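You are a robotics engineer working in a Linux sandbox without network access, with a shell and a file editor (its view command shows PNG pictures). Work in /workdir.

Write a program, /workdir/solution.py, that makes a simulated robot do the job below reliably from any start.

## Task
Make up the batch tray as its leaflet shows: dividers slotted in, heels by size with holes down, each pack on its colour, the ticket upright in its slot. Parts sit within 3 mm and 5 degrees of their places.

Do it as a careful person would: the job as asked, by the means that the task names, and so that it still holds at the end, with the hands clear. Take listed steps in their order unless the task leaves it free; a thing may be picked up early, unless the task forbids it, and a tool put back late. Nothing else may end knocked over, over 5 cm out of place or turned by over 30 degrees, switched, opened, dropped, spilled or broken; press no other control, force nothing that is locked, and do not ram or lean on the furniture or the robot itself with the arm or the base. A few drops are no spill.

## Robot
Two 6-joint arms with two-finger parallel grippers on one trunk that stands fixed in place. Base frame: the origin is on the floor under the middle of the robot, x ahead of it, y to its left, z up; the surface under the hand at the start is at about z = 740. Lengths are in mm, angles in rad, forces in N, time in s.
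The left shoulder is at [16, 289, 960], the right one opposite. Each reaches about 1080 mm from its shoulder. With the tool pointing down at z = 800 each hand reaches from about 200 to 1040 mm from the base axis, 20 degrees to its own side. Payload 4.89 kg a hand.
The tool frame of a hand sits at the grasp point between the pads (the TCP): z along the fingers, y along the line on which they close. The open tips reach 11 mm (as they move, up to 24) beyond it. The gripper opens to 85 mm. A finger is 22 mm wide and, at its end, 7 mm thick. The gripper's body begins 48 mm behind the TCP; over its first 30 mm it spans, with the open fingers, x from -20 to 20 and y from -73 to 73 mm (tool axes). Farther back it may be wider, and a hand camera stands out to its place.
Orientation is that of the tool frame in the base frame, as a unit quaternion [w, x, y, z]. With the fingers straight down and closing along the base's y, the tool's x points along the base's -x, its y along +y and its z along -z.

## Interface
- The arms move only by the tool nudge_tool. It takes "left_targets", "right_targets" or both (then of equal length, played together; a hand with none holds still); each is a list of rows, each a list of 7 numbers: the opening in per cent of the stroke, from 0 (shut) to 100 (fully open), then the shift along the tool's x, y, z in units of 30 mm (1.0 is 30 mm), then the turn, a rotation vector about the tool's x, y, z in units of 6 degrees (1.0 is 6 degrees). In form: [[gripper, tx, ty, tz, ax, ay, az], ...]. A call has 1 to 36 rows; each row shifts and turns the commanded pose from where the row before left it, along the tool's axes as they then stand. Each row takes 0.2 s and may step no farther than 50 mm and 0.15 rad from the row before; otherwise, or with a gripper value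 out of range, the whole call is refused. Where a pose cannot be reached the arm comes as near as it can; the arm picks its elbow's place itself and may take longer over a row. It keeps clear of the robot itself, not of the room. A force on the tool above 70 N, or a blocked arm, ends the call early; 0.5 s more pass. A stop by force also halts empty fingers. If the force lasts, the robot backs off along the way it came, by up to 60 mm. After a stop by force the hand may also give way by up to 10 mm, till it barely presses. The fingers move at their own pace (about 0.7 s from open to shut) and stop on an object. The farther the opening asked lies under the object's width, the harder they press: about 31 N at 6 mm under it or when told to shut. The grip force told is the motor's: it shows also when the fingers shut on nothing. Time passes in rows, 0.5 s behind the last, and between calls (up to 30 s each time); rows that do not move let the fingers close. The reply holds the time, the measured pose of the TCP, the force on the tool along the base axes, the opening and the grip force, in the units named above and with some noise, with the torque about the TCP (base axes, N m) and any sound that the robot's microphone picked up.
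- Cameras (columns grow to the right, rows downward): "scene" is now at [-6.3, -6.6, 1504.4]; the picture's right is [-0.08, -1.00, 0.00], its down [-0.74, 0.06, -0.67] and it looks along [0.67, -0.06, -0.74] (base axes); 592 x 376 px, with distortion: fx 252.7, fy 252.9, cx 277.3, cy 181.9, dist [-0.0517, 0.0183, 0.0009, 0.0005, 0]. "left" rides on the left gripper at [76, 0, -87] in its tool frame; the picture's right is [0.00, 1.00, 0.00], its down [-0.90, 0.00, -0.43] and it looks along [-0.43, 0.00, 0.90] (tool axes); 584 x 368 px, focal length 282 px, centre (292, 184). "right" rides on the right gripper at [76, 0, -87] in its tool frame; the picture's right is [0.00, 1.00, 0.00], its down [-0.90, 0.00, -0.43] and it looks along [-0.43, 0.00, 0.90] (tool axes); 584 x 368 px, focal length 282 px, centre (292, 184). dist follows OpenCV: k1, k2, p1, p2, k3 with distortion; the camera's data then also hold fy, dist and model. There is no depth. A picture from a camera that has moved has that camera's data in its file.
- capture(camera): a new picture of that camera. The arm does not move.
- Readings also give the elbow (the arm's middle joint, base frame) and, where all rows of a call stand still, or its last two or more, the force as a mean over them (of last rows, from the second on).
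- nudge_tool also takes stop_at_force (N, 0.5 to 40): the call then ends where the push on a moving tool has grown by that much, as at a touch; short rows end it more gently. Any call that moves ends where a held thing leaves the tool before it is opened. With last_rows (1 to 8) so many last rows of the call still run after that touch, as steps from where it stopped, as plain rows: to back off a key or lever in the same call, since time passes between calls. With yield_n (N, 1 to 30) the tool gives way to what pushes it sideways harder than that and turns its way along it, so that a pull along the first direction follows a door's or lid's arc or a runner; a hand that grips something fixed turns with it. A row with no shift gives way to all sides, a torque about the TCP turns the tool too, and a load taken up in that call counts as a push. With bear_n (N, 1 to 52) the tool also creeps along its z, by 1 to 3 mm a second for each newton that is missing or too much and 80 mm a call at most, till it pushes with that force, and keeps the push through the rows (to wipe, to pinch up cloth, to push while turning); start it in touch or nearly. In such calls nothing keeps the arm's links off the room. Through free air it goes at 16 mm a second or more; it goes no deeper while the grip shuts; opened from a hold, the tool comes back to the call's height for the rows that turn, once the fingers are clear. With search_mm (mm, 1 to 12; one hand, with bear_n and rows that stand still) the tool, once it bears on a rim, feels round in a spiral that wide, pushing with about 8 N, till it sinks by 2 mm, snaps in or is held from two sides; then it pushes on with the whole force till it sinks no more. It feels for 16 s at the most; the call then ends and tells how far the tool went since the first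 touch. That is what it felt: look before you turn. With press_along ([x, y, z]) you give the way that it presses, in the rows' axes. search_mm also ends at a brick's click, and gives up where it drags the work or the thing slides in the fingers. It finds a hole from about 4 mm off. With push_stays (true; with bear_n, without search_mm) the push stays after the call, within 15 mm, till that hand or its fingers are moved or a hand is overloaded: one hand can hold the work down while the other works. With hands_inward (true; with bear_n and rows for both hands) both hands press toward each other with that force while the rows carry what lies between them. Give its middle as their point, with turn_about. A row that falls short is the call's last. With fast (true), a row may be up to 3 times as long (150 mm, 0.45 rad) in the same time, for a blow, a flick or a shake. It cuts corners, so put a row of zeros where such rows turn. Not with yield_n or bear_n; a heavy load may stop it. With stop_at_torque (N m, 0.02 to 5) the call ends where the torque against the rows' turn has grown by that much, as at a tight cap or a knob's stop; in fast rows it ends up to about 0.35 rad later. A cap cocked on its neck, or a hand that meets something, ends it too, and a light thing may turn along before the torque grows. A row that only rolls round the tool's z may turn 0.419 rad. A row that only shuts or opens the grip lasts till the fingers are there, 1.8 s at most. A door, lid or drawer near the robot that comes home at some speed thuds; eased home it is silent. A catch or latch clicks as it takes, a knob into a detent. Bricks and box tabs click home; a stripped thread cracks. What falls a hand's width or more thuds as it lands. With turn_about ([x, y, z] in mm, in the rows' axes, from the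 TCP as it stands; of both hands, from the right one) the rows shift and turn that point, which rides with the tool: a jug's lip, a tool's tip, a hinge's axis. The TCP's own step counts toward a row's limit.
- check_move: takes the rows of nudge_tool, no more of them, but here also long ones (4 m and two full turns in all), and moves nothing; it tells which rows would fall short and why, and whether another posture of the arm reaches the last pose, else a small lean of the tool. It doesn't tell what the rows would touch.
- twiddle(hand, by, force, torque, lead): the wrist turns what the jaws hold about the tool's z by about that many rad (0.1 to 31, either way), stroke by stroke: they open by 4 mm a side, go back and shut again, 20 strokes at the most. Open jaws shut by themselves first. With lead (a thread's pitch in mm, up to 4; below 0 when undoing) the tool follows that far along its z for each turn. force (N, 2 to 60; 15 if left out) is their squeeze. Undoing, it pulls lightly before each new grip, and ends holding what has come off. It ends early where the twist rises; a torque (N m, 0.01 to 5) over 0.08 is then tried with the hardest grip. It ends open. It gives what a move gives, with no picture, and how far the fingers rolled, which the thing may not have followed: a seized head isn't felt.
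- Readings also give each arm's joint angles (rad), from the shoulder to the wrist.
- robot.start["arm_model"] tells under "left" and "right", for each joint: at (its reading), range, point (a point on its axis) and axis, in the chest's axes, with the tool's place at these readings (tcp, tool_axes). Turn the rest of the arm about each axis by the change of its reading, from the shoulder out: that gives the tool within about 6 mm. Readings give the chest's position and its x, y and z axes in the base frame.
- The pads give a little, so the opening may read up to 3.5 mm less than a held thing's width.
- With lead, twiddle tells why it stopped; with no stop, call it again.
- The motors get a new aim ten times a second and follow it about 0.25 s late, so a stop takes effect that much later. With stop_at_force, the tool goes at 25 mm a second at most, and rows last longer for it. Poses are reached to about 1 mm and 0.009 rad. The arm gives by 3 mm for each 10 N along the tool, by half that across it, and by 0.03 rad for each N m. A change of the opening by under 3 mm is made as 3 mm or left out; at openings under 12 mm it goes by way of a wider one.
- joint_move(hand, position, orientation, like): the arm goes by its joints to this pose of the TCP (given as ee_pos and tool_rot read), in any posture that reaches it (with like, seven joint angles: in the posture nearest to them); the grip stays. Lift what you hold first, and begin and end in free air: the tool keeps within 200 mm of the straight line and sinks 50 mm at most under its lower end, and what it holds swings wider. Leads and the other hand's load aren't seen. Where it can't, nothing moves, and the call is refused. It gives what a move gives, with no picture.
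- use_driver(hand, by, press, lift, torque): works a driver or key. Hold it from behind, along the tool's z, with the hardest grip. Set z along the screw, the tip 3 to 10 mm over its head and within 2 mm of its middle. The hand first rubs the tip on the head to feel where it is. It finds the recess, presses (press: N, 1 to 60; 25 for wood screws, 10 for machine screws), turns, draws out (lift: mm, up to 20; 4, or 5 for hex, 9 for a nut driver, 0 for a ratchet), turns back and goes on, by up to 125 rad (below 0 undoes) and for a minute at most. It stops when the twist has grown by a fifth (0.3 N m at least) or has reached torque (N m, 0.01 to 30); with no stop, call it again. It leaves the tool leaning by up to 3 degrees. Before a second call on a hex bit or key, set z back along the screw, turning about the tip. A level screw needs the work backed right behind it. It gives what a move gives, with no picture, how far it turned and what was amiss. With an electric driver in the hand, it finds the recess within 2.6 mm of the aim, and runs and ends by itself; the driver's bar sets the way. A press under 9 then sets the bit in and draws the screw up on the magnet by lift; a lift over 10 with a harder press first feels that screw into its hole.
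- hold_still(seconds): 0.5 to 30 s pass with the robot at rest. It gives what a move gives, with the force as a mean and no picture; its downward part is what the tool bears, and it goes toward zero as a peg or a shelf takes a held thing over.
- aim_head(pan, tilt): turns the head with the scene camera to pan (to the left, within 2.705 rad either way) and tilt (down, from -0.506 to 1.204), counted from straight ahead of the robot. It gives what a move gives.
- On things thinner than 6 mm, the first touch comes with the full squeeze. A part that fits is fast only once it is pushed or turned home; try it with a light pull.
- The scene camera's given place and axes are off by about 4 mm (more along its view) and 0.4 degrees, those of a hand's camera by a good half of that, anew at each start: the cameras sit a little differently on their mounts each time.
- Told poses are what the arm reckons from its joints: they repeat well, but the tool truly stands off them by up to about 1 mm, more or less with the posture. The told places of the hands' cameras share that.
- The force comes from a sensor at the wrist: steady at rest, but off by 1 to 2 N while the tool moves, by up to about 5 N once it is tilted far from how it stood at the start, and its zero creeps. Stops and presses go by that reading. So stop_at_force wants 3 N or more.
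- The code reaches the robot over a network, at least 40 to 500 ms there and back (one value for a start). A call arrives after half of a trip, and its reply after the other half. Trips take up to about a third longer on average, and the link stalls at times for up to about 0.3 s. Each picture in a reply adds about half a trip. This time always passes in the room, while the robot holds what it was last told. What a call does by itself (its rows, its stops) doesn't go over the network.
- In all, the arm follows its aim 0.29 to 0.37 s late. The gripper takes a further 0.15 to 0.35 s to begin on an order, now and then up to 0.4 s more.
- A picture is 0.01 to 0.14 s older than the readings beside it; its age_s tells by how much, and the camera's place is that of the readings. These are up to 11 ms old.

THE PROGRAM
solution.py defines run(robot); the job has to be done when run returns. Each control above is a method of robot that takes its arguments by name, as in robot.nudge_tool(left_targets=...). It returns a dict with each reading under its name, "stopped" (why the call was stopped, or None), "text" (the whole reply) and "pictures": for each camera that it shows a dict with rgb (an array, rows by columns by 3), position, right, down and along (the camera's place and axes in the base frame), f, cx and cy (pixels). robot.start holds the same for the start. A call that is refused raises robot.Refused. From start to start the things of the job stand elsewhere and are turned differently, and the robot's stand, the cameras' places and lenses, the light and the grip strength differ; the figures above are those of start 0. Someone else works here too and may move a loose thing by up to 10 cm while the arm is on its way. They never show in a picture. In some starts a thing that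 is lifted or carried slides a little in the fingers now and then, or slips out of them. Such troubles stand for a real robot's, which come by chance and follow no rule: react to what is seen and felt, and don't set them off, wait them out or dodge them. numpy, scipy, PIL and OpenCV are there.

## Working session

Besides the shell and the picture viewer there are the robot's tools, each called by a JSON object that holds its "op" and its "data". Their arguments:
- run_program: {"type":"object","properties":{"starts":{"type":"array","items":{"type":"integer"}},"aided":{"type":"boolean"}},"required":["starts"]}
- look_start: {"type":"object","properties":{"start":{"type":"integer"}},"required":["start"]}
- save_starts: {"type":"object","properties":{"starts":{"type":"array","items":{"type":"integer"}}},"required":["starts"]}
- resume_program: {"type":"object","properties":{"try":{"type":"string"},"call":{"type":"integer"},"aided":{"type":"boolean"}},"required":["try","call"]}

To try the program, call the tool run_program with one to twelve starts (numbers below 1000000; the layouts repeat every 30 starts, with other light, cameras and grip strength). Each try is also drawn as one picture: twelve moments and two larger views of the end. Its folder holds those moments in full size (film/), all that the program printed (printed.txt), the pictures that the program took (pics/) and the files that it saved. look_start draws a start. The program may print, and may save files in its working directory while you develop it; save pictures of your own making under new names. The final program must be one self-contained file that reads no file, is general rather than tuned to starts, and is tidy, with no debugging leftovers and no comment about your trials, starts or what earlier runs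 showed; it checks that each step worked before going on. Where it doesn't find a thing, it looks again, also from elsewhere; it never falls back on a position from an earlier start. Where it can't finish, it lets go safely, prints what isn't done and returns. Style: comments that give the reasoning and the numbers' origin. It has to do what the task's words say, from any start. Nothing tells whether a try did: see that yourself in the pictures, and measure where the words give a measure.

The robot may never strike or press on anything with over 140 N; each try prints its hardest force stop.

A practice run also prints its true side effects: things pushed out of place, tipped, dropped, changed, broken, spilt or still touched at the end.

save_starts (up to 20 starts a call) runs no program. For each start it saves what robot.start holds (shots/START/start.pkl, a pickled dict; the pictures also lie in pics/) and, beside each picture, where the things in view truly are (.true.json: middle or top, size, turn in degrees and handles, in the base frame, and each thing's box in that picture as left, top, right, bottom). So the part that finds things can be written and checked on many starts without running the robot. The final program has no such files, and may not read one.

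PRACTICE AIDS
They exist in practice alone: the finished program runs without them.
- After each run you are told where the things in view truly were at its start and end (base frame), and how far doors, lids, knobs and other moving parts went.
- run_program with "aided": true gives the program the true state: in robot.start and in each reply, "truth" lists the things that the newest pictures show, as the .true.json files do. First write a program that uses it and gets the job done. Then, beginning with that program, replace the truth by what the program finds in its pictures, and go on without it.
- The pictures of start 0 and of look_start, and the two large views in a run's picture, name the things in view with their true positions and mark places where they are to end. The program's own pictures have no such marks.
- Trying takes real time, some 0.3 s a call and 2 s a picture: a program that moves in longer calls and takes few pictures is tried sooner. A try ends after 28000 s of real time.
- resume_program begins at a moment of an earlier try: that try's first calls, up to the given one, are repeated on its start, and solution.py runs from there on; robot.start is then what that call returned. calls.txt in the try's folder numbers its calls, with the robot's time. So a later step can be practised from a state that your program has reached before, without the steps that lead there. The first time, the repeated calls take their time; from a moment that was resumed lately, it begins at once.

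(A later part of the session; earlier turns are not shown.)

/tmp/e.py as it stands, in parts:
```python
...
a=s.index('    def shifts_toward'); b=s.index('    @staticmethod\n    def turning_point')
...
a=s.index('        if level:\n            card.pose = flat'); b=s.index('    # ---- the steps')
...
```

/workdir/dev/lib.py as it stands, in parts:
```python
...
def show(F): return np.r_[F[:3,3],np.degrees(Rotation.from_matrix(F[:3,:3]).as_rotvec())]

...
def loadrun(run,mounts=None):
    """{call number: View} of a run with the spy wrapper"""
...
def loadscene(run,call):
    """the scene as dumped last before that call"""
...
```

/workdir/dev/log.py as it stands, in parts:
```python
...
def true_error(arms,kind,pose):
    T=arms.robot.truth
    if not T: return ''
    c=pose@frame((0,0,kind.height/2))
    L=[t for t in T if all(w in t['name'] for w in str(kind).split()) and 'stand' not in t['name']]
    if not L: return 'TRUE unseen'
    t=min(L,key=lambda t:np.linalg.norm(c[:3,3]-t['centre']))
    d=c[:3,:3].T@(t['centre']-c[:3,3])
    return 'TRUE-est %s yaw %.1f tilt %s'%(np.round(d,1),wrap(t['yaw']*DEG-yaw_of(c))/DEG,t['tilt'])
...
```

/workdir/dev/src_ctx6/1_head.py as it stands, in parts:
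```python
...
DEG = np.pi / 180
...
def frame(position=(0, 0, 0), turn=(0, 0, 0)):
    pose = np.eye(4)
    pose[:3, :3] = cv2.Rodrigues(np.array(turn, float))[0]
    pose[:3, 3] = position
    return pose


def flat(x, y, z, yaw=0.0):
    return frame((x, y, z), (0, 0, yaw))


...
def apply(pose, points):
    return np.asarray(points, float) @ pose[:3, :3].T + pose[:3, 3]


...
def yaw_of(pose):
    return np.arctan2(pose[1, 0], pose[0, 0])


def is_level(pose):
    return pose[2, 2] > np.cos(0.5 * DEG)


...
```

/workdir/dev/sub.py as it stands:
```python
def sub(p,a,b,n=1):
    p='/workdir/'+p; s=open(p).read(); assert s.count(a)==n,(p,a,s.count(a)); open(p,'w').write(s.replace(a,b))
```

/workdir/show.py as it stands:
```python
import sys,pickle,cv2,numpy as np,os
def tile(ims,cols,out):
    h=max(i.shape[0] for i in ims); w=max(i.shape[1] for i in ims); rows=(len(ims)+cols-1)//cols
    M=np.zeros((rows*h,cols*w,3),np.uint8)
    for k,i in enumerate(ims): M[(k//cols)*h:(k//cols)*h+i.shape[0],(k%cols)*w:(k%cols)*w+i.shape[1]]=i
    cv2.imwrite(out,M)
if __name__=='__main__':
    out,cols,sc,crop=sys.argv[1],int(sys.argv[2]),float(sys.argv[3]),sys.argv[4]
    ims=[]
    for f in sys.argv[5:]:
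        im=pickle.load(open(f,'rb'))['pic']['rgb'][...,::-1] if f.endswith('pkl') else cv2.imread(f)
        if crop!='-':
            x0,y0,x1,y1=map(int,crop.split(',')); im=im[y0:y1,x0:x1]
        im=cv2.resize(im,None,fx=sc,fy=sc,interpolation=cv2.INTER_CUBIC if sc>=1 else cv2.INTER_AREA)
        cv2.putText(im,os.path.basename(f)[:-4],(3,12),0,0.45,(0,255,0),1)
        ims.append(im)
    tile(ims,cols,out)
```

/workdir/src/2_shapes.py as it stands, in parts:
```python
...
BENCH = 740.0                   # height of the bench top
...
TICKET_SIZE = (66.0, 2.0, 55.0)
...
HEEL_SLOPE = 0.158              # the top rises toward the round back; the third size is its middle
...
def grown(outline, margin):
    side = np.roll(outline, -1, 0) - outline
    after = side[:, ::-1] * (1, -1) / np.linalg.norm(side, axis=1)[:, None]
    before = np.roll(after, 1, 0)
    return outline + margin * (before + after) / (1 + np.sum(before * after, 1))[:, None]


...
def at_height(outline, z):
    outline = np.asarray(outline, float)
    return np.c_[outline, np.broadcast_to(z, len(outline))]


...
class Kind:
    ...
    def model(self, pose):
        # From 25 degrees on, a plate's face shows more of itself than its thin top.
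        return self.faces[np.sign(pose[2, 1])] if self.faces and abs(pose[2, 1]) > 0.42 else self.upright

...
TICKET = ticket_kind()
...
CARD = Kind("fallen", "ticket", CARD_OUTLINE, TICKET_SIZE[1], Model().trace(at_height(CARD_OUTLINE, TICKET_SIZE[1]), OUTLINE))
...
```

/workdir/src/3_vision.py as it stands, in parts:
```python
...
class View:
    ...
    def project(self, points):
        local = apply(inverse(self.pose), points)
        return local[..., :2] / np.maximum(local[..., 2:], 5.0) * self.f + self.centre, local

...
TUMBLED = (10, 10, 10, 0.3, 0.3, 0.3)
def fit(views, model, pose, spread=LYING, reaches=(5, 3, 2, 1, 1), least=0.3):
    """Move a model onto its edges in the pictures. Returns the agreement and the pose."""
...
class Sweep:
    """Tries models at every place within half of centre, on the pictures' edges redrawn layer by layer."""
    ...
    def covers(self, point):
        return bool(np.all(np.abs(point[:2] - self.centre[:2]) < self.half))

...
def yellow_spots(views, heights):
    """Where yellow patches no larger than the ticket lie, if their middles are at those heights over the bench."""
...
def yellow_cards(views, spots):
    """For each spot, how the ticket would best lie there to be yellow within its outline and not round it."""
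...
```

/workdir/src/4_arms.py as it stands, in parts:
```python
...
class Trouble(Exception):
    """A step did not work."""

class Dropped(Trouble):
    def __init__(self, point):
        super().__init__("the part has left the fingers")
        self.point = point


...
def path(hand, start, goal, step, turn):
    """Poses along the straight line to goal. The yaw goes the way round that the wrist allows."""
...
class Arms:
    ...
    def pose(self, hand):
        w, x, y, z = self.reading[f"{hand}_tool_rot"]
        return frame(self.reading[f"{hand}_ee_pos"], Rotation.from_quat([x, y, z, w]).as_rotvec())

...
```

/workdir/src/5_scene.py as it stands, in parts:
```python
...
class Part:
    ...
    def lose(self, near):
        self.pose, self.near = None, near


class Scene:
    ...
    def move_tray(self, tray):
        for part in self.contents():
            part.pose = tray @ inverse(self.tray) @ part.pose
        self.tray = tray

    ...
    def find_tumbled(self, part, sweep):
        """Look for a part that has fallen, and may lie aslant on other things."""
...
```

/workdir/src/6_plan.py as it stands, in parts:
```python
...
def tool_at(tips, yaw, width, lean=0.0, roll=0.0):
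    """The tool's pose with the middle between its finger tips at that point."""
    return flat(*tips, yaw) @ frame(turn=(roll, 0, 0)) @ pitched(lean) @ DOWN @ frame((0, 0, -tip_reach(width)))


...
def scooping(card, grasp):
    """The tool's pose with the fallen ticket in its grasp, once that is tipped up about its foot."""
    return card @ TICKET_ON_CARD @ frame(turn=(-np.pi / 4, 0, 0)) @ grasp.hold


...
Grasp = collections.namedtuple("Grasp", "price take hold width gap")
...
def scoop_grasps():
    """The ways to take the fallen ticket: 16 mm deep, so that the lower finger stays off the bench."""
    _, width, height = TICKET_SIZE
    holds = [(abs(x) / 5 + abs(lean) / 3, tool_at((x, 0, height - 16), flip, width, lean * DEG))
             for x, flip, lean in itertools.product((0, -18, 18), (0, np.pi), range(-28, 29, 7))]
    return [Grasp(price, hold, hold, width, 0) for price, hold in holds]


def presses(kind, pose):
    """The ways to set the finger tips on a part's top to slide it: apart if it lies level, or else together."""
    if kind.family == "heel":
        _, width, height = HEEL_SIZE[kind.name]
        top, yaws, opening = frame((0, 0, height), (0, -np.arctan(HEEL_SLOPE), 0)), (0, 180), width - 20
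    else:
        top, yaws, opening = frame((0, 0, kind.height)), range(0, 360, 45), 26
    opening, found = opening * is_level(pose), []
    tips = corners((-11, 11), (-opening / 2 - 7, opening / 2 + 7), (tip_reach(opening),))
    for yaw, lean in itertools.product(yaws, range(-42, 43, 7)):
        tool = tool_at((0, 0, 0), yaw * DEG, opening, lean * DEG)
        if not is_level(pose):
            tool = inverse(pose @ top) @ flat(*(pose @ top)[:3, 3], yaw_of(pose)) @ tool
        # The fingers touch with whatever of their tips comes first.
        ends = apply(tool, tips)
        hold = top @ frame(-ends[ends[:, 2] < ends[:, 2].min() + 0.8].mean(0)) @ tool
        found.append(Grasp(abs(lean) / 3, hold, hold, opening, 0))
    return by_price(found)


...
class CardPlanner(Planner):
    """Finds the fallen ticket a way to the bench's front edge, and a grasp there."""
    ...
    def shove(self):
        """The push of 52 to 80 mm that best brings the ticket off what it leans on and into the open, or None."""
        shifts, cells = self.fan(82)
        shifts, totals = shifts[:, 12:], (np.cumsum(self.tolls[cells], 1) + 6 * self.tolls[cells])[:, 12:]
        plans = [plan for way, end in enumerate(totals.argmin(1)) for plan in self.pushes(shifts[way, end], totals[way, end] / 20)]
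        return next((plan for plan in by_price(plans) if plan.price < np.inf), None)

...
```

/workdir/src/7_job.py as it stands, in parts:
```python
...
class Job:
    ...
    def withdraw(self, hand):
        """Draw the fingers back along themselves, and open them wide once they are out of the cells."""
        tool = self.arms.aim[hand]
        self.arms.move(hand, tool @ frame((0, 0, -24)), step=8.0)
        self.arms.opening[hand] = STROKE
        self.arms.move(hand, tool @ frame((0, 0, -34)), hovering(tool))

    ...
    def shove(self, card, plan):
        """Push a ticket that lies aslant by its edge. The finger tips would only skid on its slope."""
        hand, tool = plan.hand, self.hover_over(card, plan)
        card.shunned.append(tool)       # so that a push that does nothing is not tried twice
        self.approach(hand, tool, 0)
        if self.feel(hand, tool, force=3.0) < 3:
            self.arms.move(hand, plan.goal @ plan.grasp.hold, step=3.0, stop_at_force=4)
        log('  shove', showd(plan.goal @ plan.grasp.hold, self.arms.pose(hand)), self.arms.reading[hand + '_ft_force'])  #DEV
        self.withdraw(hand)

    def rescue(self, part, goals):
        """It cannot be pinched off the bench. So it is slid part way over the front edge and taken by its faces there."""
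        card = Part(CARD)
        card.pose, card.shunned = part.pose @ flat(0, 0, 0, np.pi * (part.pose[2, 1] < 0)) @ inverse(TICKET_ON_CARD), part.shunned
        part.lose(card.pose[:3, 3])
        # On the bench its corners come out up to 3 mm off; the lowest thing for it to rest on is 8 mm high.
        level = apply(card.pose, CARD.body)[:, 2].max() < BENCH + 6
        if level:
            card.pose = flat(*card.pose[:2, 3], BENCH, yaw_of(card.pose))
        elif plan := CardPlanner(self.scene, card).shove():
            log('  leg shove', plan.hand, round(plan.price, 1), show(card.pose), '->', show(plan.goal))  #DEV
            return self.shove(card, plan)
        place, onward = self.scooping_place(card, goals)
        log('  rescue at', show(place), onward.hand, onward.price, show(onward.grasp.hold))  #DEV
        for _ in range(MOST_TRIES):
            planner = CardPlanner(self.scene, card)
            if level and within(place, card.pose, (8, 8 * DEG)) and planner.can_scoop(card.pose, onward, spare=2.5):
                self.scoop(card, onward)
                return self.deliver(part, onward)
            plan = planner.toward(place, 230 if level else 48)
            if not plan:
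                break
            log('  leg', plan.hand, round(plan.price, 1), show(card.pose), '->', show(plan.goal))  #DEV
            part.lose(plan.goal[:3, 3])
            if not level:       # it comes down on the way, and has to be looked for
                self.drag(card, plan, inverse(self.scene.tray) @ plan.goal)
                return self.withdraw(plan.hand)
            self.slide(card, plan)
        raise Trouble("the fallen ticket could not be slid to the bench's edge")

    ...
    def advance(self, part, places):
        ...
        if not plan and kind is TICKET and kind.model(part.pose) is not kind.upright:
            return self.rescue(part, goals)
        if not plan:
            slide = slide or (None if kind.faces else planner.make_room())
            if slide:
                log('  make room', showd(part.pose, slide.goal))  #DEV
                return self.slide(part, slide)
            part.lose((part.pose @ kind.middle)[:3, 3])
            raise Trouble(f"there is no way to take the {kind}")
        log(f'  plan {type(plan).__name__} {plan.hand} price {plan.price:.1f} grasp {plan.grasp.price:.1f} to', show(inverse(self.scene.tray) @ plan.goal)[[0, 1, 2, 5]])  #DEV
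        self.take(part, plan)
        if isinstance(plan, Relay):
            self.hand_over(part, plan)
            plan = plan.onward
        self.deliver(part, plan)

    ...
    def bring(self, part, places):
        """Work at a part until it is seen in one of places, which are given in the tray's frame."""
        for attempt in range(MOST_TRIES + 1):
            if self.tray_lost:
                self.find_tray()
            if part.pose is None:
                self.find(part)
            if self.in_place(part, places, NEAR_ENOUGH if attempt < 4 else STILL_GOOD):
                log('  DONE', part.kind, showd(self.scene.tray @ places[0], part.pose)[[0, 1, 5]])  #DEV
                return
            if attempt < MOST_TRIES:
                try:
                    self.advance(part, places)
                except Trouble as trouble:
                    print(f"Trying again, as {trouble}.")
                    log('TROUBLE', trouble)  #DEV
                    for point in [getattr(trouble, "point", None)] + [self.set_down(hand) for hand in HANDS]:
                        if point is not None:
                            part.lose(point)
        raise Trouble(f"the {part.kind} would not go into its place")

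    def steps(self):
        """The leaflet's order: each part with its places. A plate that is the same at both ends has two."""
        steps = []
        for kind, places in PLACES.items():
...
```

{"op": "resume_program", "data": {"try": "026_start131", "call": 271, "aided": true}}

```text
start 131: the program ran to its end; ended at 848 s after 111 calls; force stops 0; side effects: none; picture: runs/027_start131/film.png
truly, at the start (base frame, mm): wooden batch tray middle [644.0, 65.0, 754.0], turned -90.0 degrees; small bare heel middle [518.0, -321.0, 748.0], turned -115.0 degrees; small bare heel middle [807.0, 414.0, 748.0], turned 22.0 degrees; banded pack of grey covers middle [553.0, -193.0, 751.0], turned 38.0 degrees; medium bare heel middle [573.0, 463.0, 749.0], turned 12.0 degrees; medium bare heel middle [524.0, -418.0, 749.0], turned -53.0 degrees; banded pack of white covers middle [870.0, -255.0, 751.0], turned 103.0 degrees; large bare heel middle [807.0, -398.0, 751.0], turned 40.0 degrees; large bare heel middle [666.0, 448.0, 751.0], turned 40.0 degrees; banded pack of red covers middle [713.0, -210.0, 751.0], turned -77.0 degrees; long divider middle [655.0, 350.0, 757.0], turned 0.0 degrees; short divider middle [655.0, 290.0, 757.0], turned 0.0 degrees; long divider middle [655.0, 320.0, 757.0], turned 0.0 degrees; short divider middle [655.0, 260.0, 757.0], turned 0.0 degrees; yellow batch ticket middle [826.0, 112.0, 775.0], turned -74.0 degrees; feed plate middle [610.0, -510.0, 761.0], turned 0.0 degrees
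truly, at the end (base frame, mm): wooden batch tray middle [638.0, 51.0, 754.0], turned -94.0 degrees; small bare heel middle [555.0, 93.0, 754.0], turned -94.0 degrees; small bare heel middle [560.0, 175.0, 754.0], turned -93.0 degrees; banded pack of grey covers middle [547.0, -26.0, 757.0], turned -93.0 degrees; medium bare heel middle [638.0, 170.0, 756.0], turned -96.0 degrees; medium bare heel middle [633.0, 87.0, 756.0], turned -92.0 degrees; banded pack of white covers middle [627.0, -30.0, 757.0], turned -94.0 degrees; large bare heel middle [711.0, 84.0, 757.0], turned -93.0 degrees; large bare heel middle [716.0, 167.0, 757.0], turned -91.0 degrees; banded pack of red covers middle [704.0, -34.0, 757.0], turned -94.0 degrees; long divider middle [670.0, 49.0, 757.0], turned -93.0 degrees; short divider middle [636.0, 130.0, 757.0], turned -4.0 degrees; long divider middle [593.0, 54.0, 757.0], turned -93.0 degrees; short divider middle [631.0, 48.0, 757.0], turned -3.0 degrees; yellow batch ticket middle [758.0, -39.0, 779.0], turned 87.0 degrees; star nut middle [513.0, -650.0, 749.0], turned -90.0 degrees
Trying again, as the ticket could not be put down.
The tray is made up, and every part was seen in its place.
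```

{"op": "resume_program", "data": {"try": "026_start124", "call": 266, "aided": true}}

```text
start 124: the program ran to its end; ended at 728 s after 83 calls; force stops 0; side effects: none; picture: runs/028_start124/film.png
truly, at the start (base frame, mm): wooden batch tray middle [657.0, -60.0, 754.0], turned -90.0 degrees; small bare heel middle [555.0, -516.0, 748.0], turned -100.0 degrees; small bare heel middle [849.0, 308.0, 748.0], turned -7.0 degrees; banded pack of grey covers middle [517.0, -400.0, 751.0], turned 105.0 degrees; medium bare heel middle [525.0, 355.0, 749.0], turned 112.0 degrees; medium bare heel middle [633.0, -514.0, 749.0], turned 130.0 degrees; banded pack of white covers middle [806.0, -289.0, 751.0], turned 15.0 degrees; large bare heel middle [743.0, -409.0, 751.0], turned 91.0 degrees; large bare heel middle [657.0, 343.0, 751.0], turned -134.0 degrees; banded pack of red covers middle [643.0, -321.0, 751.0], turned -65.0 degrees; long divider middle [683.0, 256.0, 757.0], turned 3.0 degrees; short divider middle [686.0, 196.0, 757.0], turned 3.0 degrees; long divider middle [685.0, 226.0, 757.0], turned 3.0 degrees; short divider middle [688.0, 166.0, 757.0], turned 3.0 degrees; yellow batch ticket middle [844.0, -52.0, 775.0], turned -59.0 degrees; divider rack middle [686.0, 211.0, 747.0], turned -87.0 degrees
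truly, at the end (base frame, mm): wooden batch tray middle [656.0, -59.0, 754.0], turned -90.0 degrees; small bare heel middle [570.0, -23.0, 754.0], turned -90.0 degrees; small bare heel middle [571.0, 60.0, 754.0], turned -90.0 degrees; banded pack of grey covers middle [571.0, -140.0, 757.0], turned -91.0 degrees; medium bare heel middle [649.0, 60.0, 756.0], turned -89.0 degrees; medium bare heel middle [649.0, -22.0, 756.0], turned -90.0 degrees; banded pack of white covers middle [649.0, -141.0, 757.0], turned -91.0 degrees; large bare heel middle [726.0, -22.0, 757.0], turned -93.0 degrees; large bare heel middle [725.0, 59.0, 757.0], turned -89.0 degrees; banded pack of red covers middle [726.0, -141.0, 757.0], turned -90.0 degrees; long divider middle [688.0, -59.0, 757.0], turned -90.0 degrees; short divider middle [649.0, 19.0, 757.0], turned 0.0 degrees; long divider middle [610.0, -59.0, 757.0], turned -90.0 degrees; short divider middle [649.0, -63.0, 757.0], turned 0.0 degrees; yellow batch ticket middle [782.0, -140.0, 779.0], turned -90.0 degrees; address label middle [703.0, 485.0, 815.0], turned -90.0 degrees
The tray is made up, and every part was seen in its place.
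```

{"op": "resume_program", "data": {"try": "026_start128", "call": 270, "aided": true}}

```text
start 128: the program ran to its end; ended at 990 s after 168 calls; force stops 0; side effects: none; picture: runs/029_start128/film.png
truly, at the start (base frame, mm): wooden batch tray middle [743.0, 56.0, 754.0], turned -87.0 degrees; small bare heel middle [620.0, -400.0, 748.0], turned -51.0 degrees; small bare heel middle [1016.0, 476.0, 748.0], turned -95.0 degrees; banded pack of grey covers middle [630.0, -228.0, 751.0], turned 9.0 degrees; medium bare heel middle [619.0, 509.0, 749.0], turned -33.0 degrees; medium bare heel middle [725.0, -365.0, 749.0], turned -80.0 degrees; banded pack of white covers middle [877.0, -210.0, 751.0], turned -32.0 degrees; large bare heel middle [822.0, -375.0, 751.0], turned 76.0 degrees; large bare heel middle [781.0, 434.0, 751.0], turned -84.0 degrees; banded pack of red covers middle [750.0, -232.0, 751.0], turned -86.0 degrees; long divider middle [749.0, 352.0, 757.0], turned 1.0 degrees; short divider middle [750.0, 292.0, 757.0], turned 1.0 degrees; long divider middle [749.0, 322.0, 757.0], turned 1.0 degrees; short divider middle [751.0, 262.0, 757.0], turned 1.0 degrees; yellow batch ticket middle [928.0, 36.0, 775.0], turned -96.0 degrees; divider rack middle [750.0, 307.0, 747.0], turned -89.0 degrees
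truly, at the end (base frame, mm): wooden batch tray middle [736.0, 29.0, 754.0], turned -93.0 degrees; small bare heel middle [652.0, 70.0, 754.0], turned -93.0 degrees; small bare heel middle [657.0, 152.0, 754.0], turned -93.0 degrees; banded pack of grey covers middle [646.0, -47.0, 757.0], turned -92.0 degrees; medium bare heel middle [735.0, 148.0, 756.0], turned -93.0 degrees; medium bare heel middle [730.0, 67.0, 756.0], turned -93.0 degrees; banded pack of white covers middle [725.0, -52.0, 757.0], turned -93.0 degrees; large bare heel middle [808.0, 63.0, 757.0], turned -92.0 degrees; large bare heel middle [812.0, 144.0, 757.0], turned -94.0 degrees; banded pack of red covers middle [804.0, -55.0, 757.0], turned -93.0 degrees; long divider middle [768.0, 27.0, 757.0], turned -93.0 degrees; short divider middle [733.0, 107.0, 757.0], turned -3.0 degrees; long divider middle [690.0, 31.0, 757.0], turned -93.0 degrees; short divider middle [729.0, 25.0, 757.0], turned -3.0 degrees; yellow batch ticket middle [883.0, 19.0, 746.0], turned -96.0 degrees; star nut middle [613.0, -650.0, 749.0], turned -90.0 degrees
Trying again, as the ticket is not where it should be.
Stopped, as the ticket was not found. Not done: ticket.
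```

```bash
cd /workdir; for s in 027_start131 028_start124 029_start128; do echo == $s; grep -v picture runs/$s/log.txt | sed 's/the force on the tool changed.*//; s/TRUE unseen//' | cut -c1-140 | head -48; done
```

```text
== 027_start131
EMULATED resume ticket
ticket t=592.9 at [805.76  92.38 743.13  52.47 -41.04 -76.4 ] off [-106.01   38.61   -8.87   60.71    7.14    3.82]
  leg shove left 21.2 [781.51  88.47 755.54 -20.79  24.07 -79.93] -> [802.03  32.09 755.54 -20.79  24.07 -79.93]
  look 0.98 [-0.53 -1.63  0.02] 
  shove [-0.39  0.04  0.44 -0.09 -0.13  0.08] [0.8, 2.4, -0.1]
  upright ticket 0.41 [753.13  10.68 747.99  -0.    -0.   -96.98]
  tumbled 0.99 [820.95  32.47 740.84  68.14 -71.95 -71.27]
  found TRUE-est [-0.   0.4  0.5] yaw 0.1 tilt 90
ticket t=626.6 at [820.95  32.47 740.84  68.14 -71.95 -71.27] off [-45.96  53.25 -11.16  90.48  -2.88  -2.8 ]
  rescue at [ 462.55 -179.98  740.      0.      0.    -89.89] right 3.014451320239685 [ -0.     0.    63.32   0.   180.     0.  ]
  leg left 2.6 [793.5   33.95 740.    -0.    -0.   -93.08] -> [817.13  29.78 740.    -0.    -0.   -93.08]
  look 0.99 [-0.02 -0.11  0.07] 
  #20 t=645.3 stopped: stopped in row 11 (left hand): 
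  slide: left 3.6 [ 0.63 -0.24  0.3   0.    0.   -0.07] [-4.0, -0.3, 9.4]
  look 1.0 [-0.28 -0.71  0.06] 
  leg left 7.1 [816.44  30.09 740.    -0.    -0.   -93.03] -> [837.97 -92.02 740.    -0.    -0.   -93.03]
  look 1.0 [-0.06 -0.17 -0.01] 
  #30 t=661.9 stopped: stopped in row 11 (left hand): 
  slide: left 3.5 [-0.29 -0.29  0.59 -0.23 -0.22  0.04] [-1.4, 2.5, 9.8]
  look 1.0 [-11.86   0.47   1.14] 
  leg right 2.7 [839.06 -80.2  740.    -0.    -0.   -91.88] -> [ 697.65 -248.73  740.     -0.     -0.    -91.88]
  look 1.0 [ 0.39  0.19 -0.01] 
  #41 t=688.0 stopped: stopped in row 10 (right hand): 
  slide: left 3.3 [-1.8  -0.41  0.2   0.17 -0.43  0.01] [0.0, 3.4, 12.0]
  look 1.0 [-3.98  3.18  0.54] 
  leg right 1.9 [ 700.96 -244.85  740.     -0.     -0.    -91.34] -> [ 509.26 -175.08  740.     -0.     -0.    -91.34]
  look 1.0 [ 0.32  0.   -0.06] 
  #51 t=711.1 stopped: stopped in row 12 (right hand): 
  slide: left 3.4 [-3.42 -1.01  0.2  -0.01 -0.46  0.17] [2.9, -0.8, 9.2]
  look 1.0 [2.71 4.14 0.71] 
  leg right 1.5 [ 513.34 -177.88  740.     -0.     -0.    -90.63] -> [ 462.55 -179.98  740.      0.      0.    -89.89]
  look 1.0 [ 0.41  0.1  -0.02] 
  #61 t=732.1 stopped: stopped in row 11 (right hand): 
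  slide: left 3.6 [-2.37  0.39  0.4  -0.11 -0.11 -0.27] [3.4, -0.3, 8.5]
  look 1.0 [-0.54  1.18  0.26] 
  under True [ 0.24  0.33 -0.13  0.03 -0.24  0.  ]
  carry lifts [0 0 0 0 0 0 0 0 0 0 0 0 0 0 7 7 7 7 7 7 7 7 7 6 0 0 2 3 3 3 2 1 1 0 0 0 0 0]
  held TRUE-est [ 0.4 -0.5 -8.4] yaw 0.6 tilt 0
  tray 0.11 [ 0.73 -0.66  0.1 ]
TROUBLE the ticket could not be put down
  #76 t=770.9 stopped: stopped in row 13 (right hand): 
  upright ticket 0.54 [765.34 -14.74 747.9    0.     0.   -89.28]
  tumbled 0.84 [770.95 -14.27 741.43   2.45  -2.01 -89.47]
  found TRUE-est [-0.4 -0.7 -1.9] yaw 179.5 tilt 0
ticket t=806.8 at [770.95 -14.27 741.43   2.45  -2.01 -89.47] off [-24.5   11.77 -10.57   2.83   0.37   3.9 ]
  plan Plan right price 5.9 grasp 0.0 to [ 82. 132.  12.   0.]
  look 0.99 [-0.33  0.78 -0.04] TRUE-est [-0.1 -1.2 -2.1] yaw 179.5 tilt 0
  grip 1.5 of 2.0 opening 30 [-0.6, 0.2, 0.2]
== 028_start124
EMULATED resume ticket
ticket t=551.4 at [820.81 -64.48 743.12  51.16 -33.18 -64.22] off [-75.05  40.42  -8.88  56.48  11.89  17.55]
  leg shove right 26.5 [798.76 -73.24 757.07 -27.25  21.33 -66.94] -> [ 807.79 -124.45  757.07  -27.25   21.33  -66.94]
  look 0.98 [-0.71 -2.02  0.46] 
  shove [-1.22 -0.47 -0.46 -0.1  -0.12  0.02] [0.6, -0.2, 0.0]
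  upright ticket 0.5 [ 773.48 -131.34  748.03   -0.     -0.    -93.27]
  tumbled 0.87 [839.29 -79.41 741.12  81.27 -46.08 -44.21]
  found TRUE-est [ 0.  0. -0.] yaw -0.0 tilt 90
ticket t=583.2 at [839.29 -79.41 741.12  81.27 -46.08 -44.21] off [-60.03  58.83 -10.88  88.11  24.12  25.7 ]
  rescue at [ 462.62 -299.99  740.     -0.     -0.   -134.96] right 6.540845768544187 [  18.     -0.     63.32 -180.      0.      0.  ]
  leg right 11.5 [815.99 -94.   740.     0.     0.   -57.98] -> [ 837.88 -154.14  740.      0.      0.    -57.98]
  look 0.77 [0.54 0.12 0.2 ] 
  #20 t=600.2 stopped: stopped in row 12 (right hand): 
  slide: left 3.3 [-0.35  0.86  0.98 -0.33 -0.44 -0.15] [-0.2, 3.4, 9.7]
  look 0.92 [-9.62  3.59 -4.27] 
  leg right 11.5 [ 835.83 -144.09  740.      0.      0.    -62.25] -> [ 835.83 -228.09  740.      0.      0.    -62.25]
  look 0.89 [ 0.01  0.17 -0.16] 
  #30 t=616.8 stopped: stopped in row 11 (right hand): 
  slide: left 3.3 [ 0.25  0.49  0.66  0.04 -0.48  0.01] [0.9, 2.7, 9.2]
  look 1.0 [-2.71  1.07 -0.29] 
  leg right 11.5 [ 835.51 -225.19  740.      0.      0.    -62.54] -> [ 660.85 -371.75  740.      0.      0.    -62.54]
  look 0.99 [-0.1  -0.24  0.04] 
  #40 t=633.9 stopped: stopped in row 12 (right hand): 
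  slide: left 3.3 [-0.09 -0.38  0.61 -0.05 -0.48 -0.17] [2.4, 1.8, 9.7]
  look 0.99 [-1.79  6.79  1.19] 
  leg right 1.8 [ 666.05 -367.03  740.      0.      0.    -61.35] -> [ 462.62 -299.99  740.     -0.     -0.   -134.96]
  look 0.99 [0.13 0.36 0.09] 
  #50 t=655.5 stopped: stopped in row 10 (right hand): 
  slide: left 3.2 [ 0.52  2.72  0.51 -1.05 -0.24  0.17] [4.0, -1.7, 9.1]
  look 0.99 [-4.55  6.98  2.89] 
  leg right 1.1 [ 470.77 -301.7   740.     -0.     -0.   -132.07] -> [ 462.62 -299.99  740.     -0.     -0.   -134.96]
  look 1.0 [0.28 0.13 0.29] 
  #60 t=676.9 stopped: stopped in row 9 (right hand): 
  slide: left 3.6 [-1.71 -0.01  0.49 -0.11 -0.47  0.5 ] [4.4, -1.5, 10.0]
  look 0.99 [-0.85  0.71  0.02] 
  under True [ 0.1  -1.1   0.5  -0.38 -0.25 -0.09]
  carry lifts [0 0 0 0 0 0 1 2 2 4 4 4 3 3 2 1]
  held TRUE-est [-0.5  0.4 -7.9] yaw -0.3 tilt 3
  tray 0.7 [-0.09 -0.33  0.13]
  #75 t=710.0 stopped: stopped in row 14 (right hand): 
  end in 2.8 [0.7, -0.6, 1.5]
  #76 t=714.9 stopped: stopped in row 20 (right hand): 
  at wall True 4.7 [0.6, 1.4, 1.0]
  level False [1.0, 0.0, 0.4] [0.02, 0.14, -0.01]
  #78 t=719.8 stopped: stopped in row 3 (right hand): 
  seated 9.4 [0.5, -0.1, 1.2]
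  look 0.98 [-0.01  1.06 -0.18] TRUE-est [ 0.7  0.3 -0.5] yaw -0.2 tilt 0
  tray 0.83 [ 0.45  1.1  -0.23]
== 029_start128
EMULATED resume ticket
ticket t=566.4 at [919.02  58.57 761.35  62.56 -77.94 -37.17] off [-71.37  51.21   9.35  97.74 -14.02  26.78]
  leg shove left 31.6 [892.74  51.73 756.89 -11.21 -27.1  -76.5 ] -> [892.74 103.73 756.89 -11.21 -27.1  -76.5 ]
  look 0.86 [ 0.17 -0.91  0.14] 
  #6 t=590.5 stopped: stopped in row 18 (left hand): 
  shove [  0.65 -13.08   0.22   0.04  -0.01   0.34] [-0.4, 2.4, 2.9]
  upright ticket 0.38 [858.18  57.04 748.    -0.    -0.   -90.45]
  tumbled 0.82 [916.99  79.58 748.7   73.23 -69.35 -64.54]
  found TRUE-est [-0.2 -1.   0.6] yaw -0.6 tilt 98
ticket t=603.4 at [916.99  79.58 748.7   73.23 -69.35 -64.54] off [-92.47  50.58  -3.3   93.51  -0.58   0.31]
  leg shove left 68.2 [889.66  77.81 746.02   2.4   -3.1  -86.31] -> [889.66  25.81 746.02   2.4   -3.1  -86.31]
  look 0.82 [-0.45  1.84 -0.23] 
  #19 t=623.7 stopped: stopped in row 14 (left hand): 
  shove [-1.64 28.14  1.54  0.23  1.83  0.23] [-0.1, 0.3, 0.4]
  upright ticket 0.38 [ 874.93   53.79  747.97   -0.     -0.   -106.76]
  tumbled 0.79 [915.23  54.8  751.09  75.   -75.68 -61.2 ]
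  found TRUE-est [-0.3 -0.6  0.2] yaw 0.2 tilt 99
ticket t=636.2 at [915.23  54.8  751.09  75.   -75.68 -61.2 ] off [-67.86  47.17  -0.91  99.14  -3.77   0.93]
  leg shove left 104.7 [888.27  53.67 745.7    5.2   -9.28 -87.71] -> [888.27   1.67 745.7    5.2   -9.28 -87.71]
  look 0.94 [-0.08 -1.2   0.25] 
  shove [-0.33  1.22 -0.36 -0.34 -0.11  0.11] [0.2, 3.3, 0.2]
  upright ticket 0.47 [851.05 -13.62 747.9   -0.    -0.   -94.28]
  tumbled 0.82 [911.22   4.83 751.43  70.94 -85.36 -69.8 ]
  found TRUE-est [-0.5 -0.1  0.7] yaw 0.9 tilt 100
ticket t=669.9 at [911.22   4.83 751.43  70.94 -85.36 -69.8 ] off [-18.27  39.83  -0.57 100.19 -12.64  -9.35]
  leg shove right 212.8 [884.79   9.37 745.28   7.28  -9.98 -99.52] -> [875.76  60.58 745.28   7.28  -9.98 -99.52]
  look 0.87 [2.83 0.91 0.3 ] 
  #46 t=699.0 stopped: stopped in row 21 (right hand): 
  shove [ 9.23  0.95 -4.47 -0.3  -0.45  0.03] [-1.3, 1.4, -0.2]
  upright ticket 0.38 [898.71  31.87 748.18  -0.    -0.   -96.34]
  tumbled 0.63 [852.44  31.61 762.87  33.93  71.81  31.76]
  upright ticket 0.42 [ 876.93 -609.59  747.67   -0.     -0.   -128.1 ]
  tumbled 0.75 [847.53  36.26 764.78  28.84  74.14  24.27]
  upright ticket 0.44 [851.02  16.67 748.01  -0.    -0.   -90.61]
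  tumbled 0.55 [908.26  17.72 759.41  53.11 -85.68 -56.62]
  upright ticket 0.4 [658.4   -4.56 748.03   0.     0.    -6.58]
  tumbled 0.66 [908.03  16.13 757.08  50.29 -85.51 -67.85]
  upright ticket 0.34 [ 873.41    3.31  747.99   -0.     -0.   -162.45]
  tumbled 0.54 [901.23   5.59 775.09 116.48 -51.01 -92.72]
  upright ticket 0.6 [766.41 161.35 748.4   -0.    -0.   -90.43]
  tumbled 0.61 [ 805.31 -133.01  744.19    3.8   128.53  122.77]
  upright ticket 0.4 [824.95  61.15 748.    -0.    -0.   -93.41]
  tumbled 0.68 [861.03  60.99 768.34  60.6   36.08 -75.1 ]
  found TRUE-est [42.9 18.5 -3.9] yaw -29.5 tilt 100
ticket t=836.5 at [861.03  60.99 768.34  60.6   36.08 -75.1 ] off [-77.66  -6.49  16.34  18.03  62.24   1.01]
  plan Plan right price 11.1 grasp 4.7 to [ 82. 132.  12. 180.]
  look 0.19 [-0.46  0.33 -0.17] TRUE-est [43.4 18.4 -4.1] yaw -29.1 tilt 100
TROUBLE the ticket is not where it should be
```

```bash
cd /workdir && grep picture runs/029_start128/log.txt | head -20 | tr -d '\n'; python3 - <<'EOF'
exec(open('/workdir/dev/lib.py').read())
import glob
fs=sorted(glob.glob('/workdir/runs/029_start128/pics/*.png')); print(len(fs),[os.path.basename(f) for f in fs[:24]])
EOF
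```

```text
  #3 picture left  #10 picture left  #12 picture left  #14 picture left  #16 picture left  #23 picture left  #25 picture left  #27 picture left  #29 picture left  #36 picture left  #38 picture left  #40 picture left  #43 picture right  #51 picture left  #53 picture left  #55 picture left  #58 picture left  #59 picture right  #61 picture left  #62 picture right74 ['315_left.png', '322_left.png', '324_left.png', '326_left.png', '329_left.png', '336_left.png', '338_left.png', '340_left.png', '342_left.png', '350_left.png', '352_left.png', '354_left.png', '358_right.png', '366_left.png', '368_left.png', '370_left.png', '374_left.png', '375_right.png', '377_left.png', '378_right.png', '380_left.png', '381_right.png', '384_left.png', '386_left.png']
```

```bash
cd /workdir && python3 - <<'EOF'
exec(open('/workdir/dev/lib.py').read())
V=loadrun('runs/029_start128'); ims=[]
for k,c in ((3,(893,52)),(10,(890,78)),(14,(890,78)),(23,(888,54)),(27,(888,54)),(36,(885,9)),(43,(885,9)),(51,(883,19)),(53,(883,19)),(55,(883,19))):
    v=V[k]; p=v.project(np.array([[c[0],c[1],748.]]))[0][0]; d=np.linalg.norm(v.pose[:3,3]-(c[0],c[1],748)); r=int(85*282/d)
    im=cv2.getRectSubPix(np.ascontiguousarray(v.rgb[...,::-1]),(2*r,2*r),tuple(p.tolist())); im=cv2.resize(im,(280,280),interpolation=cv2.INTER_CUBIC)
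    cv2.putText(im,str(k),(3,14),0,.5,(0,255,0),1); ims.append(im)
cv2.imwrite('/tmp/a.png',np.vstack([np.hstack(ims[:5]),np.hstack(ims[5:])]))
EOF
```

```text
(no output)
```

View /tmp/a.png

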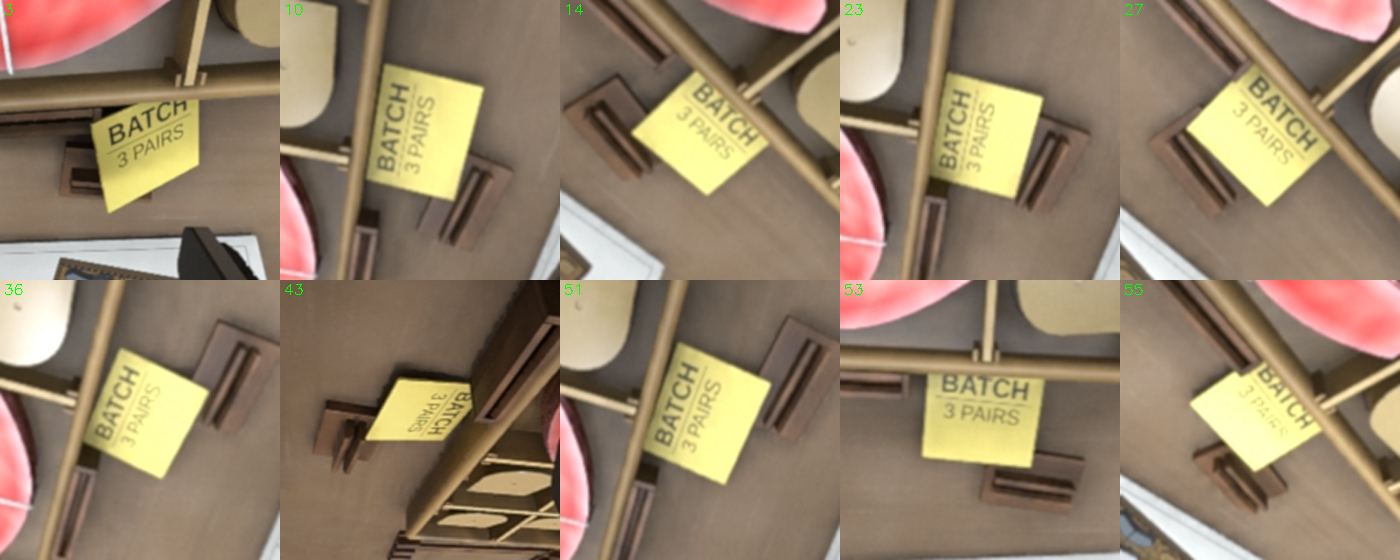

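```bash
cd /workdir && cat > t27.py <<'EOF'
exec(open('dev/lib.py').read())
sc,part,m=loadscene('runs/029_start128',50)
V=loadrun('runs/029_start128',m); views=[V[k] for k in (51,53,55)]
print(show(sc.tray),part.near)
for tray in (sc.tray,flat(736,29,BENCH,-93*DEG)@frame((0,-7,0))):
    sc.move_tray(tray)
    sw=Sweep(views,part.near[:2],130,78); t=time.time()
    s,p=sc.find_tumbled(part,sw); print(round(s,2),show(p@TICKET.middle),time.time()-t)
    sp=[q for q in yellow_spots(views,range(2,60,7)) if sw.covers(q)]
    f=sorted(yellow_cards(views,sp),key=lambda r:-r[0]); print(len(sp),len(f))
    for s,p in f[:6]:
        s2,p2=fit(views,TICKET.model(p),p,spread=TUMBLED,reaches=(6,4,3,2,1,1),least=.5); print('  ',round(s,2),show(p@TICKET.middle)[:3],round(s2,2),show(p2@TICKET.middle)[:3],np.degrees(np.arccos(abs(p2[2,1]))).round())
p=flat(911,5,751,0); 
EOF
python3 t27.py
```

```text
[735.51  56.93 740.     0.     0.   -86.17] [884.79   9.37 745.28]
0.63 [879.2   28.64 768.51  33.93  71.81  31.76] 1.8948109149932861
47 184
   0.84 [883.85  18.55 749.  ] 0.7 [883.28  17.99 750.29] 2.0
   0.84 [883.85  18.55 749.  ] 0.7 [883.28  17.99 750.29] 2.0
   0.84 [883.85  18.55 749.  ] 0.7 [883.28  17.99 750.29] 2.0
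   0.84 [883.85  18.55 749.  ] 0.67 [883.31  17.98 750.08] 2.0
   0.77 [881.19  18.26 756.  ] 0.55 [883.34  18.49 749.35] 10.0
   0.77 [881.19  18.26 756.  ] 0.55 [883.24  18.72 748.75] 10.0
0.78 [883.49  17.96 745.76  74.52 -80.02 -69.35] 2.007690191268921
47 184
   0.84 [883.85  18.55 749.  ] 0.7 [883.28  17.99 750.29] 2.0
   0.84 [883.85  18.55 749.  ] 0.7 [883.28  17.99 750.29] 2.0
   0.84 [883.85  18.55 749.  ] 0.7 [883.28  17.99 750.29] 2.0
   0.84 [883.85  18.55 749.  ] 0.67 [883.31  17.98 750.08] 2.0
   0.77 [881.19  18.26 756.  ] 0.55 [883.34  18.49 749.35] 10.0
   0.77 [881.19  18.26 756.  ] 0.55 [883.24  18.72 748.75] 10.0
```

```bash
cd /workdir && cat > /tmp/e.py <<'EOF'
exec(open('dev/sub.py').read())
sub('src/6_plan.py','''        top, yaws, opening = frame((0, 0, height), (0, -np.arctan(HEEL_SLOPE), 0)), (0, 180), width - 20
    else:
        top, yaws, opening = frame((0, 0, kind.height)), range(0, 360, 45), 26
''','''        spots, yaws, opening = [(0, frame((0, 0, height), (0, -np.arctan(HEEL_SLOPE), 0)))], (0, 180), width - 20
    else:
        spots, yaws, opening = [(0, frame((0, 0, kind.height)))], range(0, 360, 45), 26
        if not is_level(pose):
            # Pressed at its lowest place, it does not drag along what it rests on.
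            rim = at_height(grown(kind.outline, -4.0), kind.height)
            heights = apply(pose, rim)[:, 2]
            lowest = rim[heights < heights.min() + 1.5].mean(0)
            spots = [(20 * (1 - share), frame(lowest * (share, share, 1))) for share in (1, 0.7, 0.35, 0)]
''')
sub('src/6_plan.py','''    for yaw, lean in itertools.product(yaws, range(-42, 43, 7)):''','''    for (price, top), yaw, lean in itertools.product(spots, yaws, range(-42, 43, 7)):''')
sub('src/6_plan.py','''        found.append(Grasp(abs(lean) / 3, hold, hold, opening, 0))''','''        found.append(Grasp(price + abs(lean) / 3, hold, hold, opening, 0))''')
sub('src/6_plan.py','''frame(turn=(-np.pi / 4, 0, 0)) @ grasp.hold''','''frame(turn=(-np.pi / 4, 0, 0)) @ grasp.take''')
sub('src/6_plan.py','''    """The ways to take the fallen ticket: 16 mm deep, so that the lower finger stays off the bench."""
    _, width, height = TICKET_SIZE
    holds = [(abs(x) / 5 + abs(lean) / 3, tool_at((x, 0, height - 16), flip, width, lean * DEG))
             for x, flip, lean in itertools.product((0, -18, 18), (0, np.pi), range(-28, 29, 7))]
    return [Grasp(price, hold, hold, width, 0) for price, hold in holds]
''','''    """The ways to take the fallen ticket.

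    The fingers aim 16 mm deep, which keeps the lower one off the bench. The ticket clings to that one
    where it was first touched, some 8 mm from its top, and its foot slides away by the rest.
    """
    _, width, height = TICKET_SIZE
    return [Grasp(abs(x) / 5 + abs(lean) / 3, *(tool_at((x, 0, height - depth), flip, width, lean * DEG) for depth in (16, 8)), width, 0)
            for x, flip, lean in itertools.product((0, -18, 18), (0, np.pi), range(-28, 29, 7))]
''')
sub('src/7_job.py','''        level = apply(card.pose, CARD.body)[:, 2].max() < BENCH + 6
        if level:
            card.pose = flat(*card.pose[:2, 3], BENCH, yaw_of(card.pose))
        elif plan := CardPlanner(self.scene, card).shove():
''','''        height = apply(card.pose, CARD.body)[:, 2].max() - BENCH
        level, part.slides = height < 6, part.slides + 1
        if level:
            card.pose = flat(*card.pose[:2, 3], BENCH, yaw_of(card.pose))
        # Off the stand's foot it is slid, and off anything higher it is pushed; every third try goes the other way.
        elif (height > 17) == bool(part.slides % 3) and (plan := CardPlanner(self.scene, card).shove()):
''')
sub('src/7_job.py','''self.arms.reading[hand + '_ft_force'])  #DEV
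        self.withdraw(hand)

    def rescue''','''self.arms.reading[hand + '_ft_force'])  #DEV
        self.withdraw(hand)
        self.tray_lost = True       # it slides at less than the least force that a stop can be set to

    def rescue''')
# the twin first
sub('src/4_arms.py','''class Dropped(Trouble):''','''class Cornered(Trouble):
    """The fingers cannot get at a part."""


class Dropped(Trouble):''')
sub('src/7_job.py','''            raise Trouble(f"there is no way to take the {kind}")''','''            raise Cornered(f"there is no way to take the {kind}")''')
sub('src/7_job.py','''                            part.lose(point)
''','''                            part.lose(point)
                    # The leaflet leaves the order of two like parts free, and the other may be what is in the way.
                    for twin, its_places in self.undone[1:2] if isinstance(trouble, Cornered) else ():
                        if twin.kind is part.kind and twin is not part:
                            self.bring(twin, its_places)
''')
EOF
python3 /tmp/e.py; python3 dev/resume.py 026_start131:272 026_start124:267 026_start128:271 023_start136:66 023_start137:36 023_start135:36
```

```text
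(no output)
```

{"op": "resume_program", "data": {"try": "026_start128", "call": 270, "aided": true}}

```text
start 128: the program ran to its end; ended at 880 s after 134 calls; force stops 0; side effects: none; picture: runs/030_start128/film.png
truly, at the start (base frame, mm): wooden batch tray middle [743.0, 56.0, 754.0], turned -87.0 degrees; small bare heel middle [620.0, -400.0, 748.0], turned -51.0 degrees; small bare heel middle [1016.0, 476.0, 748.0], turned -95.0 degrees; banded pack of grey covers middle [630.0, -228.0, 751.0], turned 9.0 degrees; medium bare heel middle [619.0, 509.0, 749.0], turned -33.0 degrees; medium bare heel middle [725.0, -365.0, 749.0], turned -80.0 degrees; banded pack of white covers middle [877.0, -210.0, 751.0], turned -32.0 degrees; large bare heel middle [822.0, -375.0, 751.0], turned 76.0 degrees; large bare heel middle [781.0, 434.0, 751.0], turned -84.0 degrees; banded pack of red covers middle [750.0, -232.0, 751.0], turned -86.0 degrees; long divider middle [749.0, 352.0, 757.0], turned 1.0 degrees; short divider middle [750.0, 292.0, 757.0], turned 1.0 degrees; long divider middle [749.0, 322.0, 757.0], turned 1.0 degrees; short divider middle [751.0, 262.0, 757.0], turned 1.0 degrees; yellow batch ticket middle [928.0, 36.0, 775.0], turned -96.0 degrees; divider rack middle [750.0, 307.0, 747.0], turned -89.0 degrees
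truly, at the end (base frame, mm): wooden batch tray middle [742.0, 58.0, 754.0], turned -86.0 degrees; small bare heel middle [654.0, 89.0, 754.0], turned -86.0 degrees; small bare heel middle [649.0, 171.0, 754.0], turned -86.0 degrees; banded pack of grey covers middle [662.0, -29.0, 757.0], turned -86.0 degrees; medium bare heel middle [728.0, 176.0, 756.0], turned -86.0 degrees; medium bare heel middle [732.0, 95.0, 756.0], turned -86.0 degrees; banded pack of white covers middle [741.0, -24.0, 757.0], turned -87.0 degrees; large bare heel middle [811.0, 100.0, 757.0], turned -86.0 degrees; large bare heel middle [805.0, 180.0, 757.0], turned -87.0 degrees; banded pack of red covers middle [820.0, -19.0, 757.0], turned -86.0 degrees; long divider middle [774.0, 60.0, 757.0], turned -86.0 degrees; short divider middle [730.0, 135.0, 757.0], turned 4.0 degrees; long divider middle [696.0, 54.0, 757.0], turned -86.0 degrees; short divider middle [735.0, 53.0, 757.0], turned 4.0 degrees; yellow batch ticket middle [872.0, -16.0, 779.0], turned -86.0 degrees; star nut middle [613.0, -650.0, 749.0], turned -90.0 degrees
The tray is made up, and every part was seen in its place.
```

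{"op": "resume_program", "data": {"try": "023_start136", "call": 65, "aided": true}}

```text
start 136: the program ran to its end; ended at 603 s after 108 calls; force stops 0; side effects: none; picture: runs/031_start136/film.png
truly, at the start (base frame, mm): wooden batch tray middle [698.0, -9.0, 754.0], turned -88.0 degrees; small bare heel middle [603.0, -430.0, 748.0], turned 54.0 degrees; small bare heel middle [717.0, 412.0, 748.0], turned 2.0 degrees; banded pack of grey covers middle [578.0, -296.0, 751.0], turned -120.0 degrees; medium bare heel middle [566.0, 418.0, 749.0], turned -113.0 degrees; medium bare heel middle [797.0, -364.0, 749.0], turned -45.0 degrees; banded pack of white covers middle [843.0, -263.0, 751.0], turned -158.0 degrees; large bare heel middle [900.0, -369.0, 751.0], turned 73.0 degrees; large bare heel middle [671.0, 488.0, 751.0], turned -113.0 degrees; banded pack of red covers middle [698.0, -300.0, 751.0], turned -82.0 degrees; long divider middle [748.0, 300.0, 757.0], turned 5.0 degrees; short divider middle [754.0, 240.0, 757.0], turned 5.0 degrees; long divider middle [751.0, 270.0, 757.0], turned 5.0 degrees; short divider middle [756.0, 210.0, 757.0], turned 5.0 degrees; yellow batch ticket middle [885.0, 55.0, 775.0], turned -81.0 degrees; divider rack middle [752.0, 255.0, 747.0], turned -85.0 degrees
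truly, at the end (base frame, mm): wooden batch tray middle [698.0, -9.0, 754.0], turned -88.0 degrees; small bare heel middle [603.0, -430.0, 748.0], turned 54.0 degrees; small bare heel middle [717.0, 412.0, 748.0], turned 2.0 degrees; banded pack of grey covers middle [578.0, -296.0, 751.0], turned -120.0 degrees; medium bare heel middle [566.0, 418.0, 749.0], turned -113.0 degrees; medium bare heel middle [797.0, -364.0, 749.0], turned -45.0 degrees; banded pack of white covers middle [843.0, -263.0, 751.0], turned -158.0 degrees; large bare heel middle [900.0, -369.0, 751.0], turned 73.0 degrees; large bare heel middle [671.0, 488.0, 751.0], turned -113.0 degrees; banded pack of red covers middle [698.0, -300.0, 751.0], turned -82.0 degrees; long divider middle [731.0, -7.0, 757.0], turned -88.0 degrees; short divider middle [755.0, 236.0, 757.0], turned 5.0 degrees; long divider middle [652.0, -10.0, 757.0], turned -88.0 degrees; short divider middle [757.0, 206.0, 757.0], turned 5.0 degrees; yellow batch ticket middle [885.0, 55.0, 775.0], turned -81.0 degrees; feed plate middle [660.0, -560.0, 761.0], turned 0.0 degrees
Trying again, as the fingers did not get hold of the long divider.
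Trying again, as the fingers did not get hold of the long divider.
Trying again, as the fingers did not get hold of the long divider.
Trying again, as the fingers did not get hold of the long divider.
Trying again, as the fingers did not get hold of the long divider.
The tray is made up, and every part was seen in its place.
```

{"op": "resume_program", "data": {"try": "023_start137", "call": 35, "aided": true}}

```text
start 137: the program ran to its end; ended at 263 s after 62 calls; force stops 0; side effects: none; picture: runs/032_start137/film.png
truly, at the start (base frame, mm): wooden batch tray middle [673.0, 78.0, 754.0], turned 1.0 degrees; small bare heel middle [639.0, -435.0, 748.0], turned 94.0 degrees; small bare heel middle [876.0, 414.0, 748.0], turned -65.0 degrees; banded pack of grey covers middle [570.0, -260.0, 751.0], turned -19.0 degrees; medium bare heel middle [542.0, 484.0, 749.0], turned 146.0 degrees; medium bare heel middle [693.0, -363.0, 749.0], turned 23.0 degrees; banded pack of white covers middle [905.0, -178.0, 751.0], turned -163.0 degrees; large bare heel middle [865.0, -314.0, 751.0], turned -72.0 degrees; large bare heel middle [669.0, 479.0, 751.0], turned -141.0 degrees; banded pack of red covers middle [705.0, -153.0, 751.0], turned -74.0 degrees; long divider middle [688.0, 341.0, 757.0], turned -2.0 degrees; short divider middle [686.0, 281.0, 757.0], turned -2.0 degrees; long divider middle [687.0, 311.0, 757.0], turned -2.0 degrees; short divider middle [685.0, 251.0, 757.0], turned -2.0 degrees; yellow batch ticket middle [880.0, 140.0, 775.0], turned -90.0 degrees; divider rack middle [687.0, 296.0, 747.0], turned -92.0 degrees
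truly, at the end (base frame, mm): wooden batch tray middle [673.0, 78.0, 754.0], turned 1.0 degrees; small bare heel middle [639.0, -435.0, 748.0], turned 94.0 degrees; small bare heel middle [876.0, 414.0, 748.0], turned -65.0 degrees; banded pack of grey covers middle [570.0, -260.0, 751.0], turned -19.0 degrees; medium bare heel middle [542.0, 484.0, 749.0], turned 146.0 degrees; medium bare heel middle [693.0, -363.0, 749.0], turned 23.0 degrees; banded pack of white covers middle [905.0, -178.0, 751.0], turned -163.0 degrees; large bare heel middle [865.0, -314.0, 751.0], turned -72.0 degrees; large bare heel middle [669.0, 479.0, 751.0], turned -141.0 degrees; banded pack of red covers middle [705.0, -153.0, 751.0], turned -74.0 degrees; long divider middle [672.0, 110.0, 757.0], turned 2.0 degrees; short divider middle [686.0, 279.0, 757.0], turned -2.0 degrees; long divider middle [687.0, 310.0, 757.0], turned -2.0 degrees; short divider middle [685.0, 250.0, 757.0], turned -2.0 degrees; yellow batch ticket middle [880.0, 140.0, 775.0], turned -90.0 degrees; star nut middle [563.0, -650.0, 749.0], turned -90.0 degrees
Trying again, as there is no room for the fingers at the long divider.
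The long divider did not go in and is put aside.
The tray is made up, and every part was seen in its place.
```

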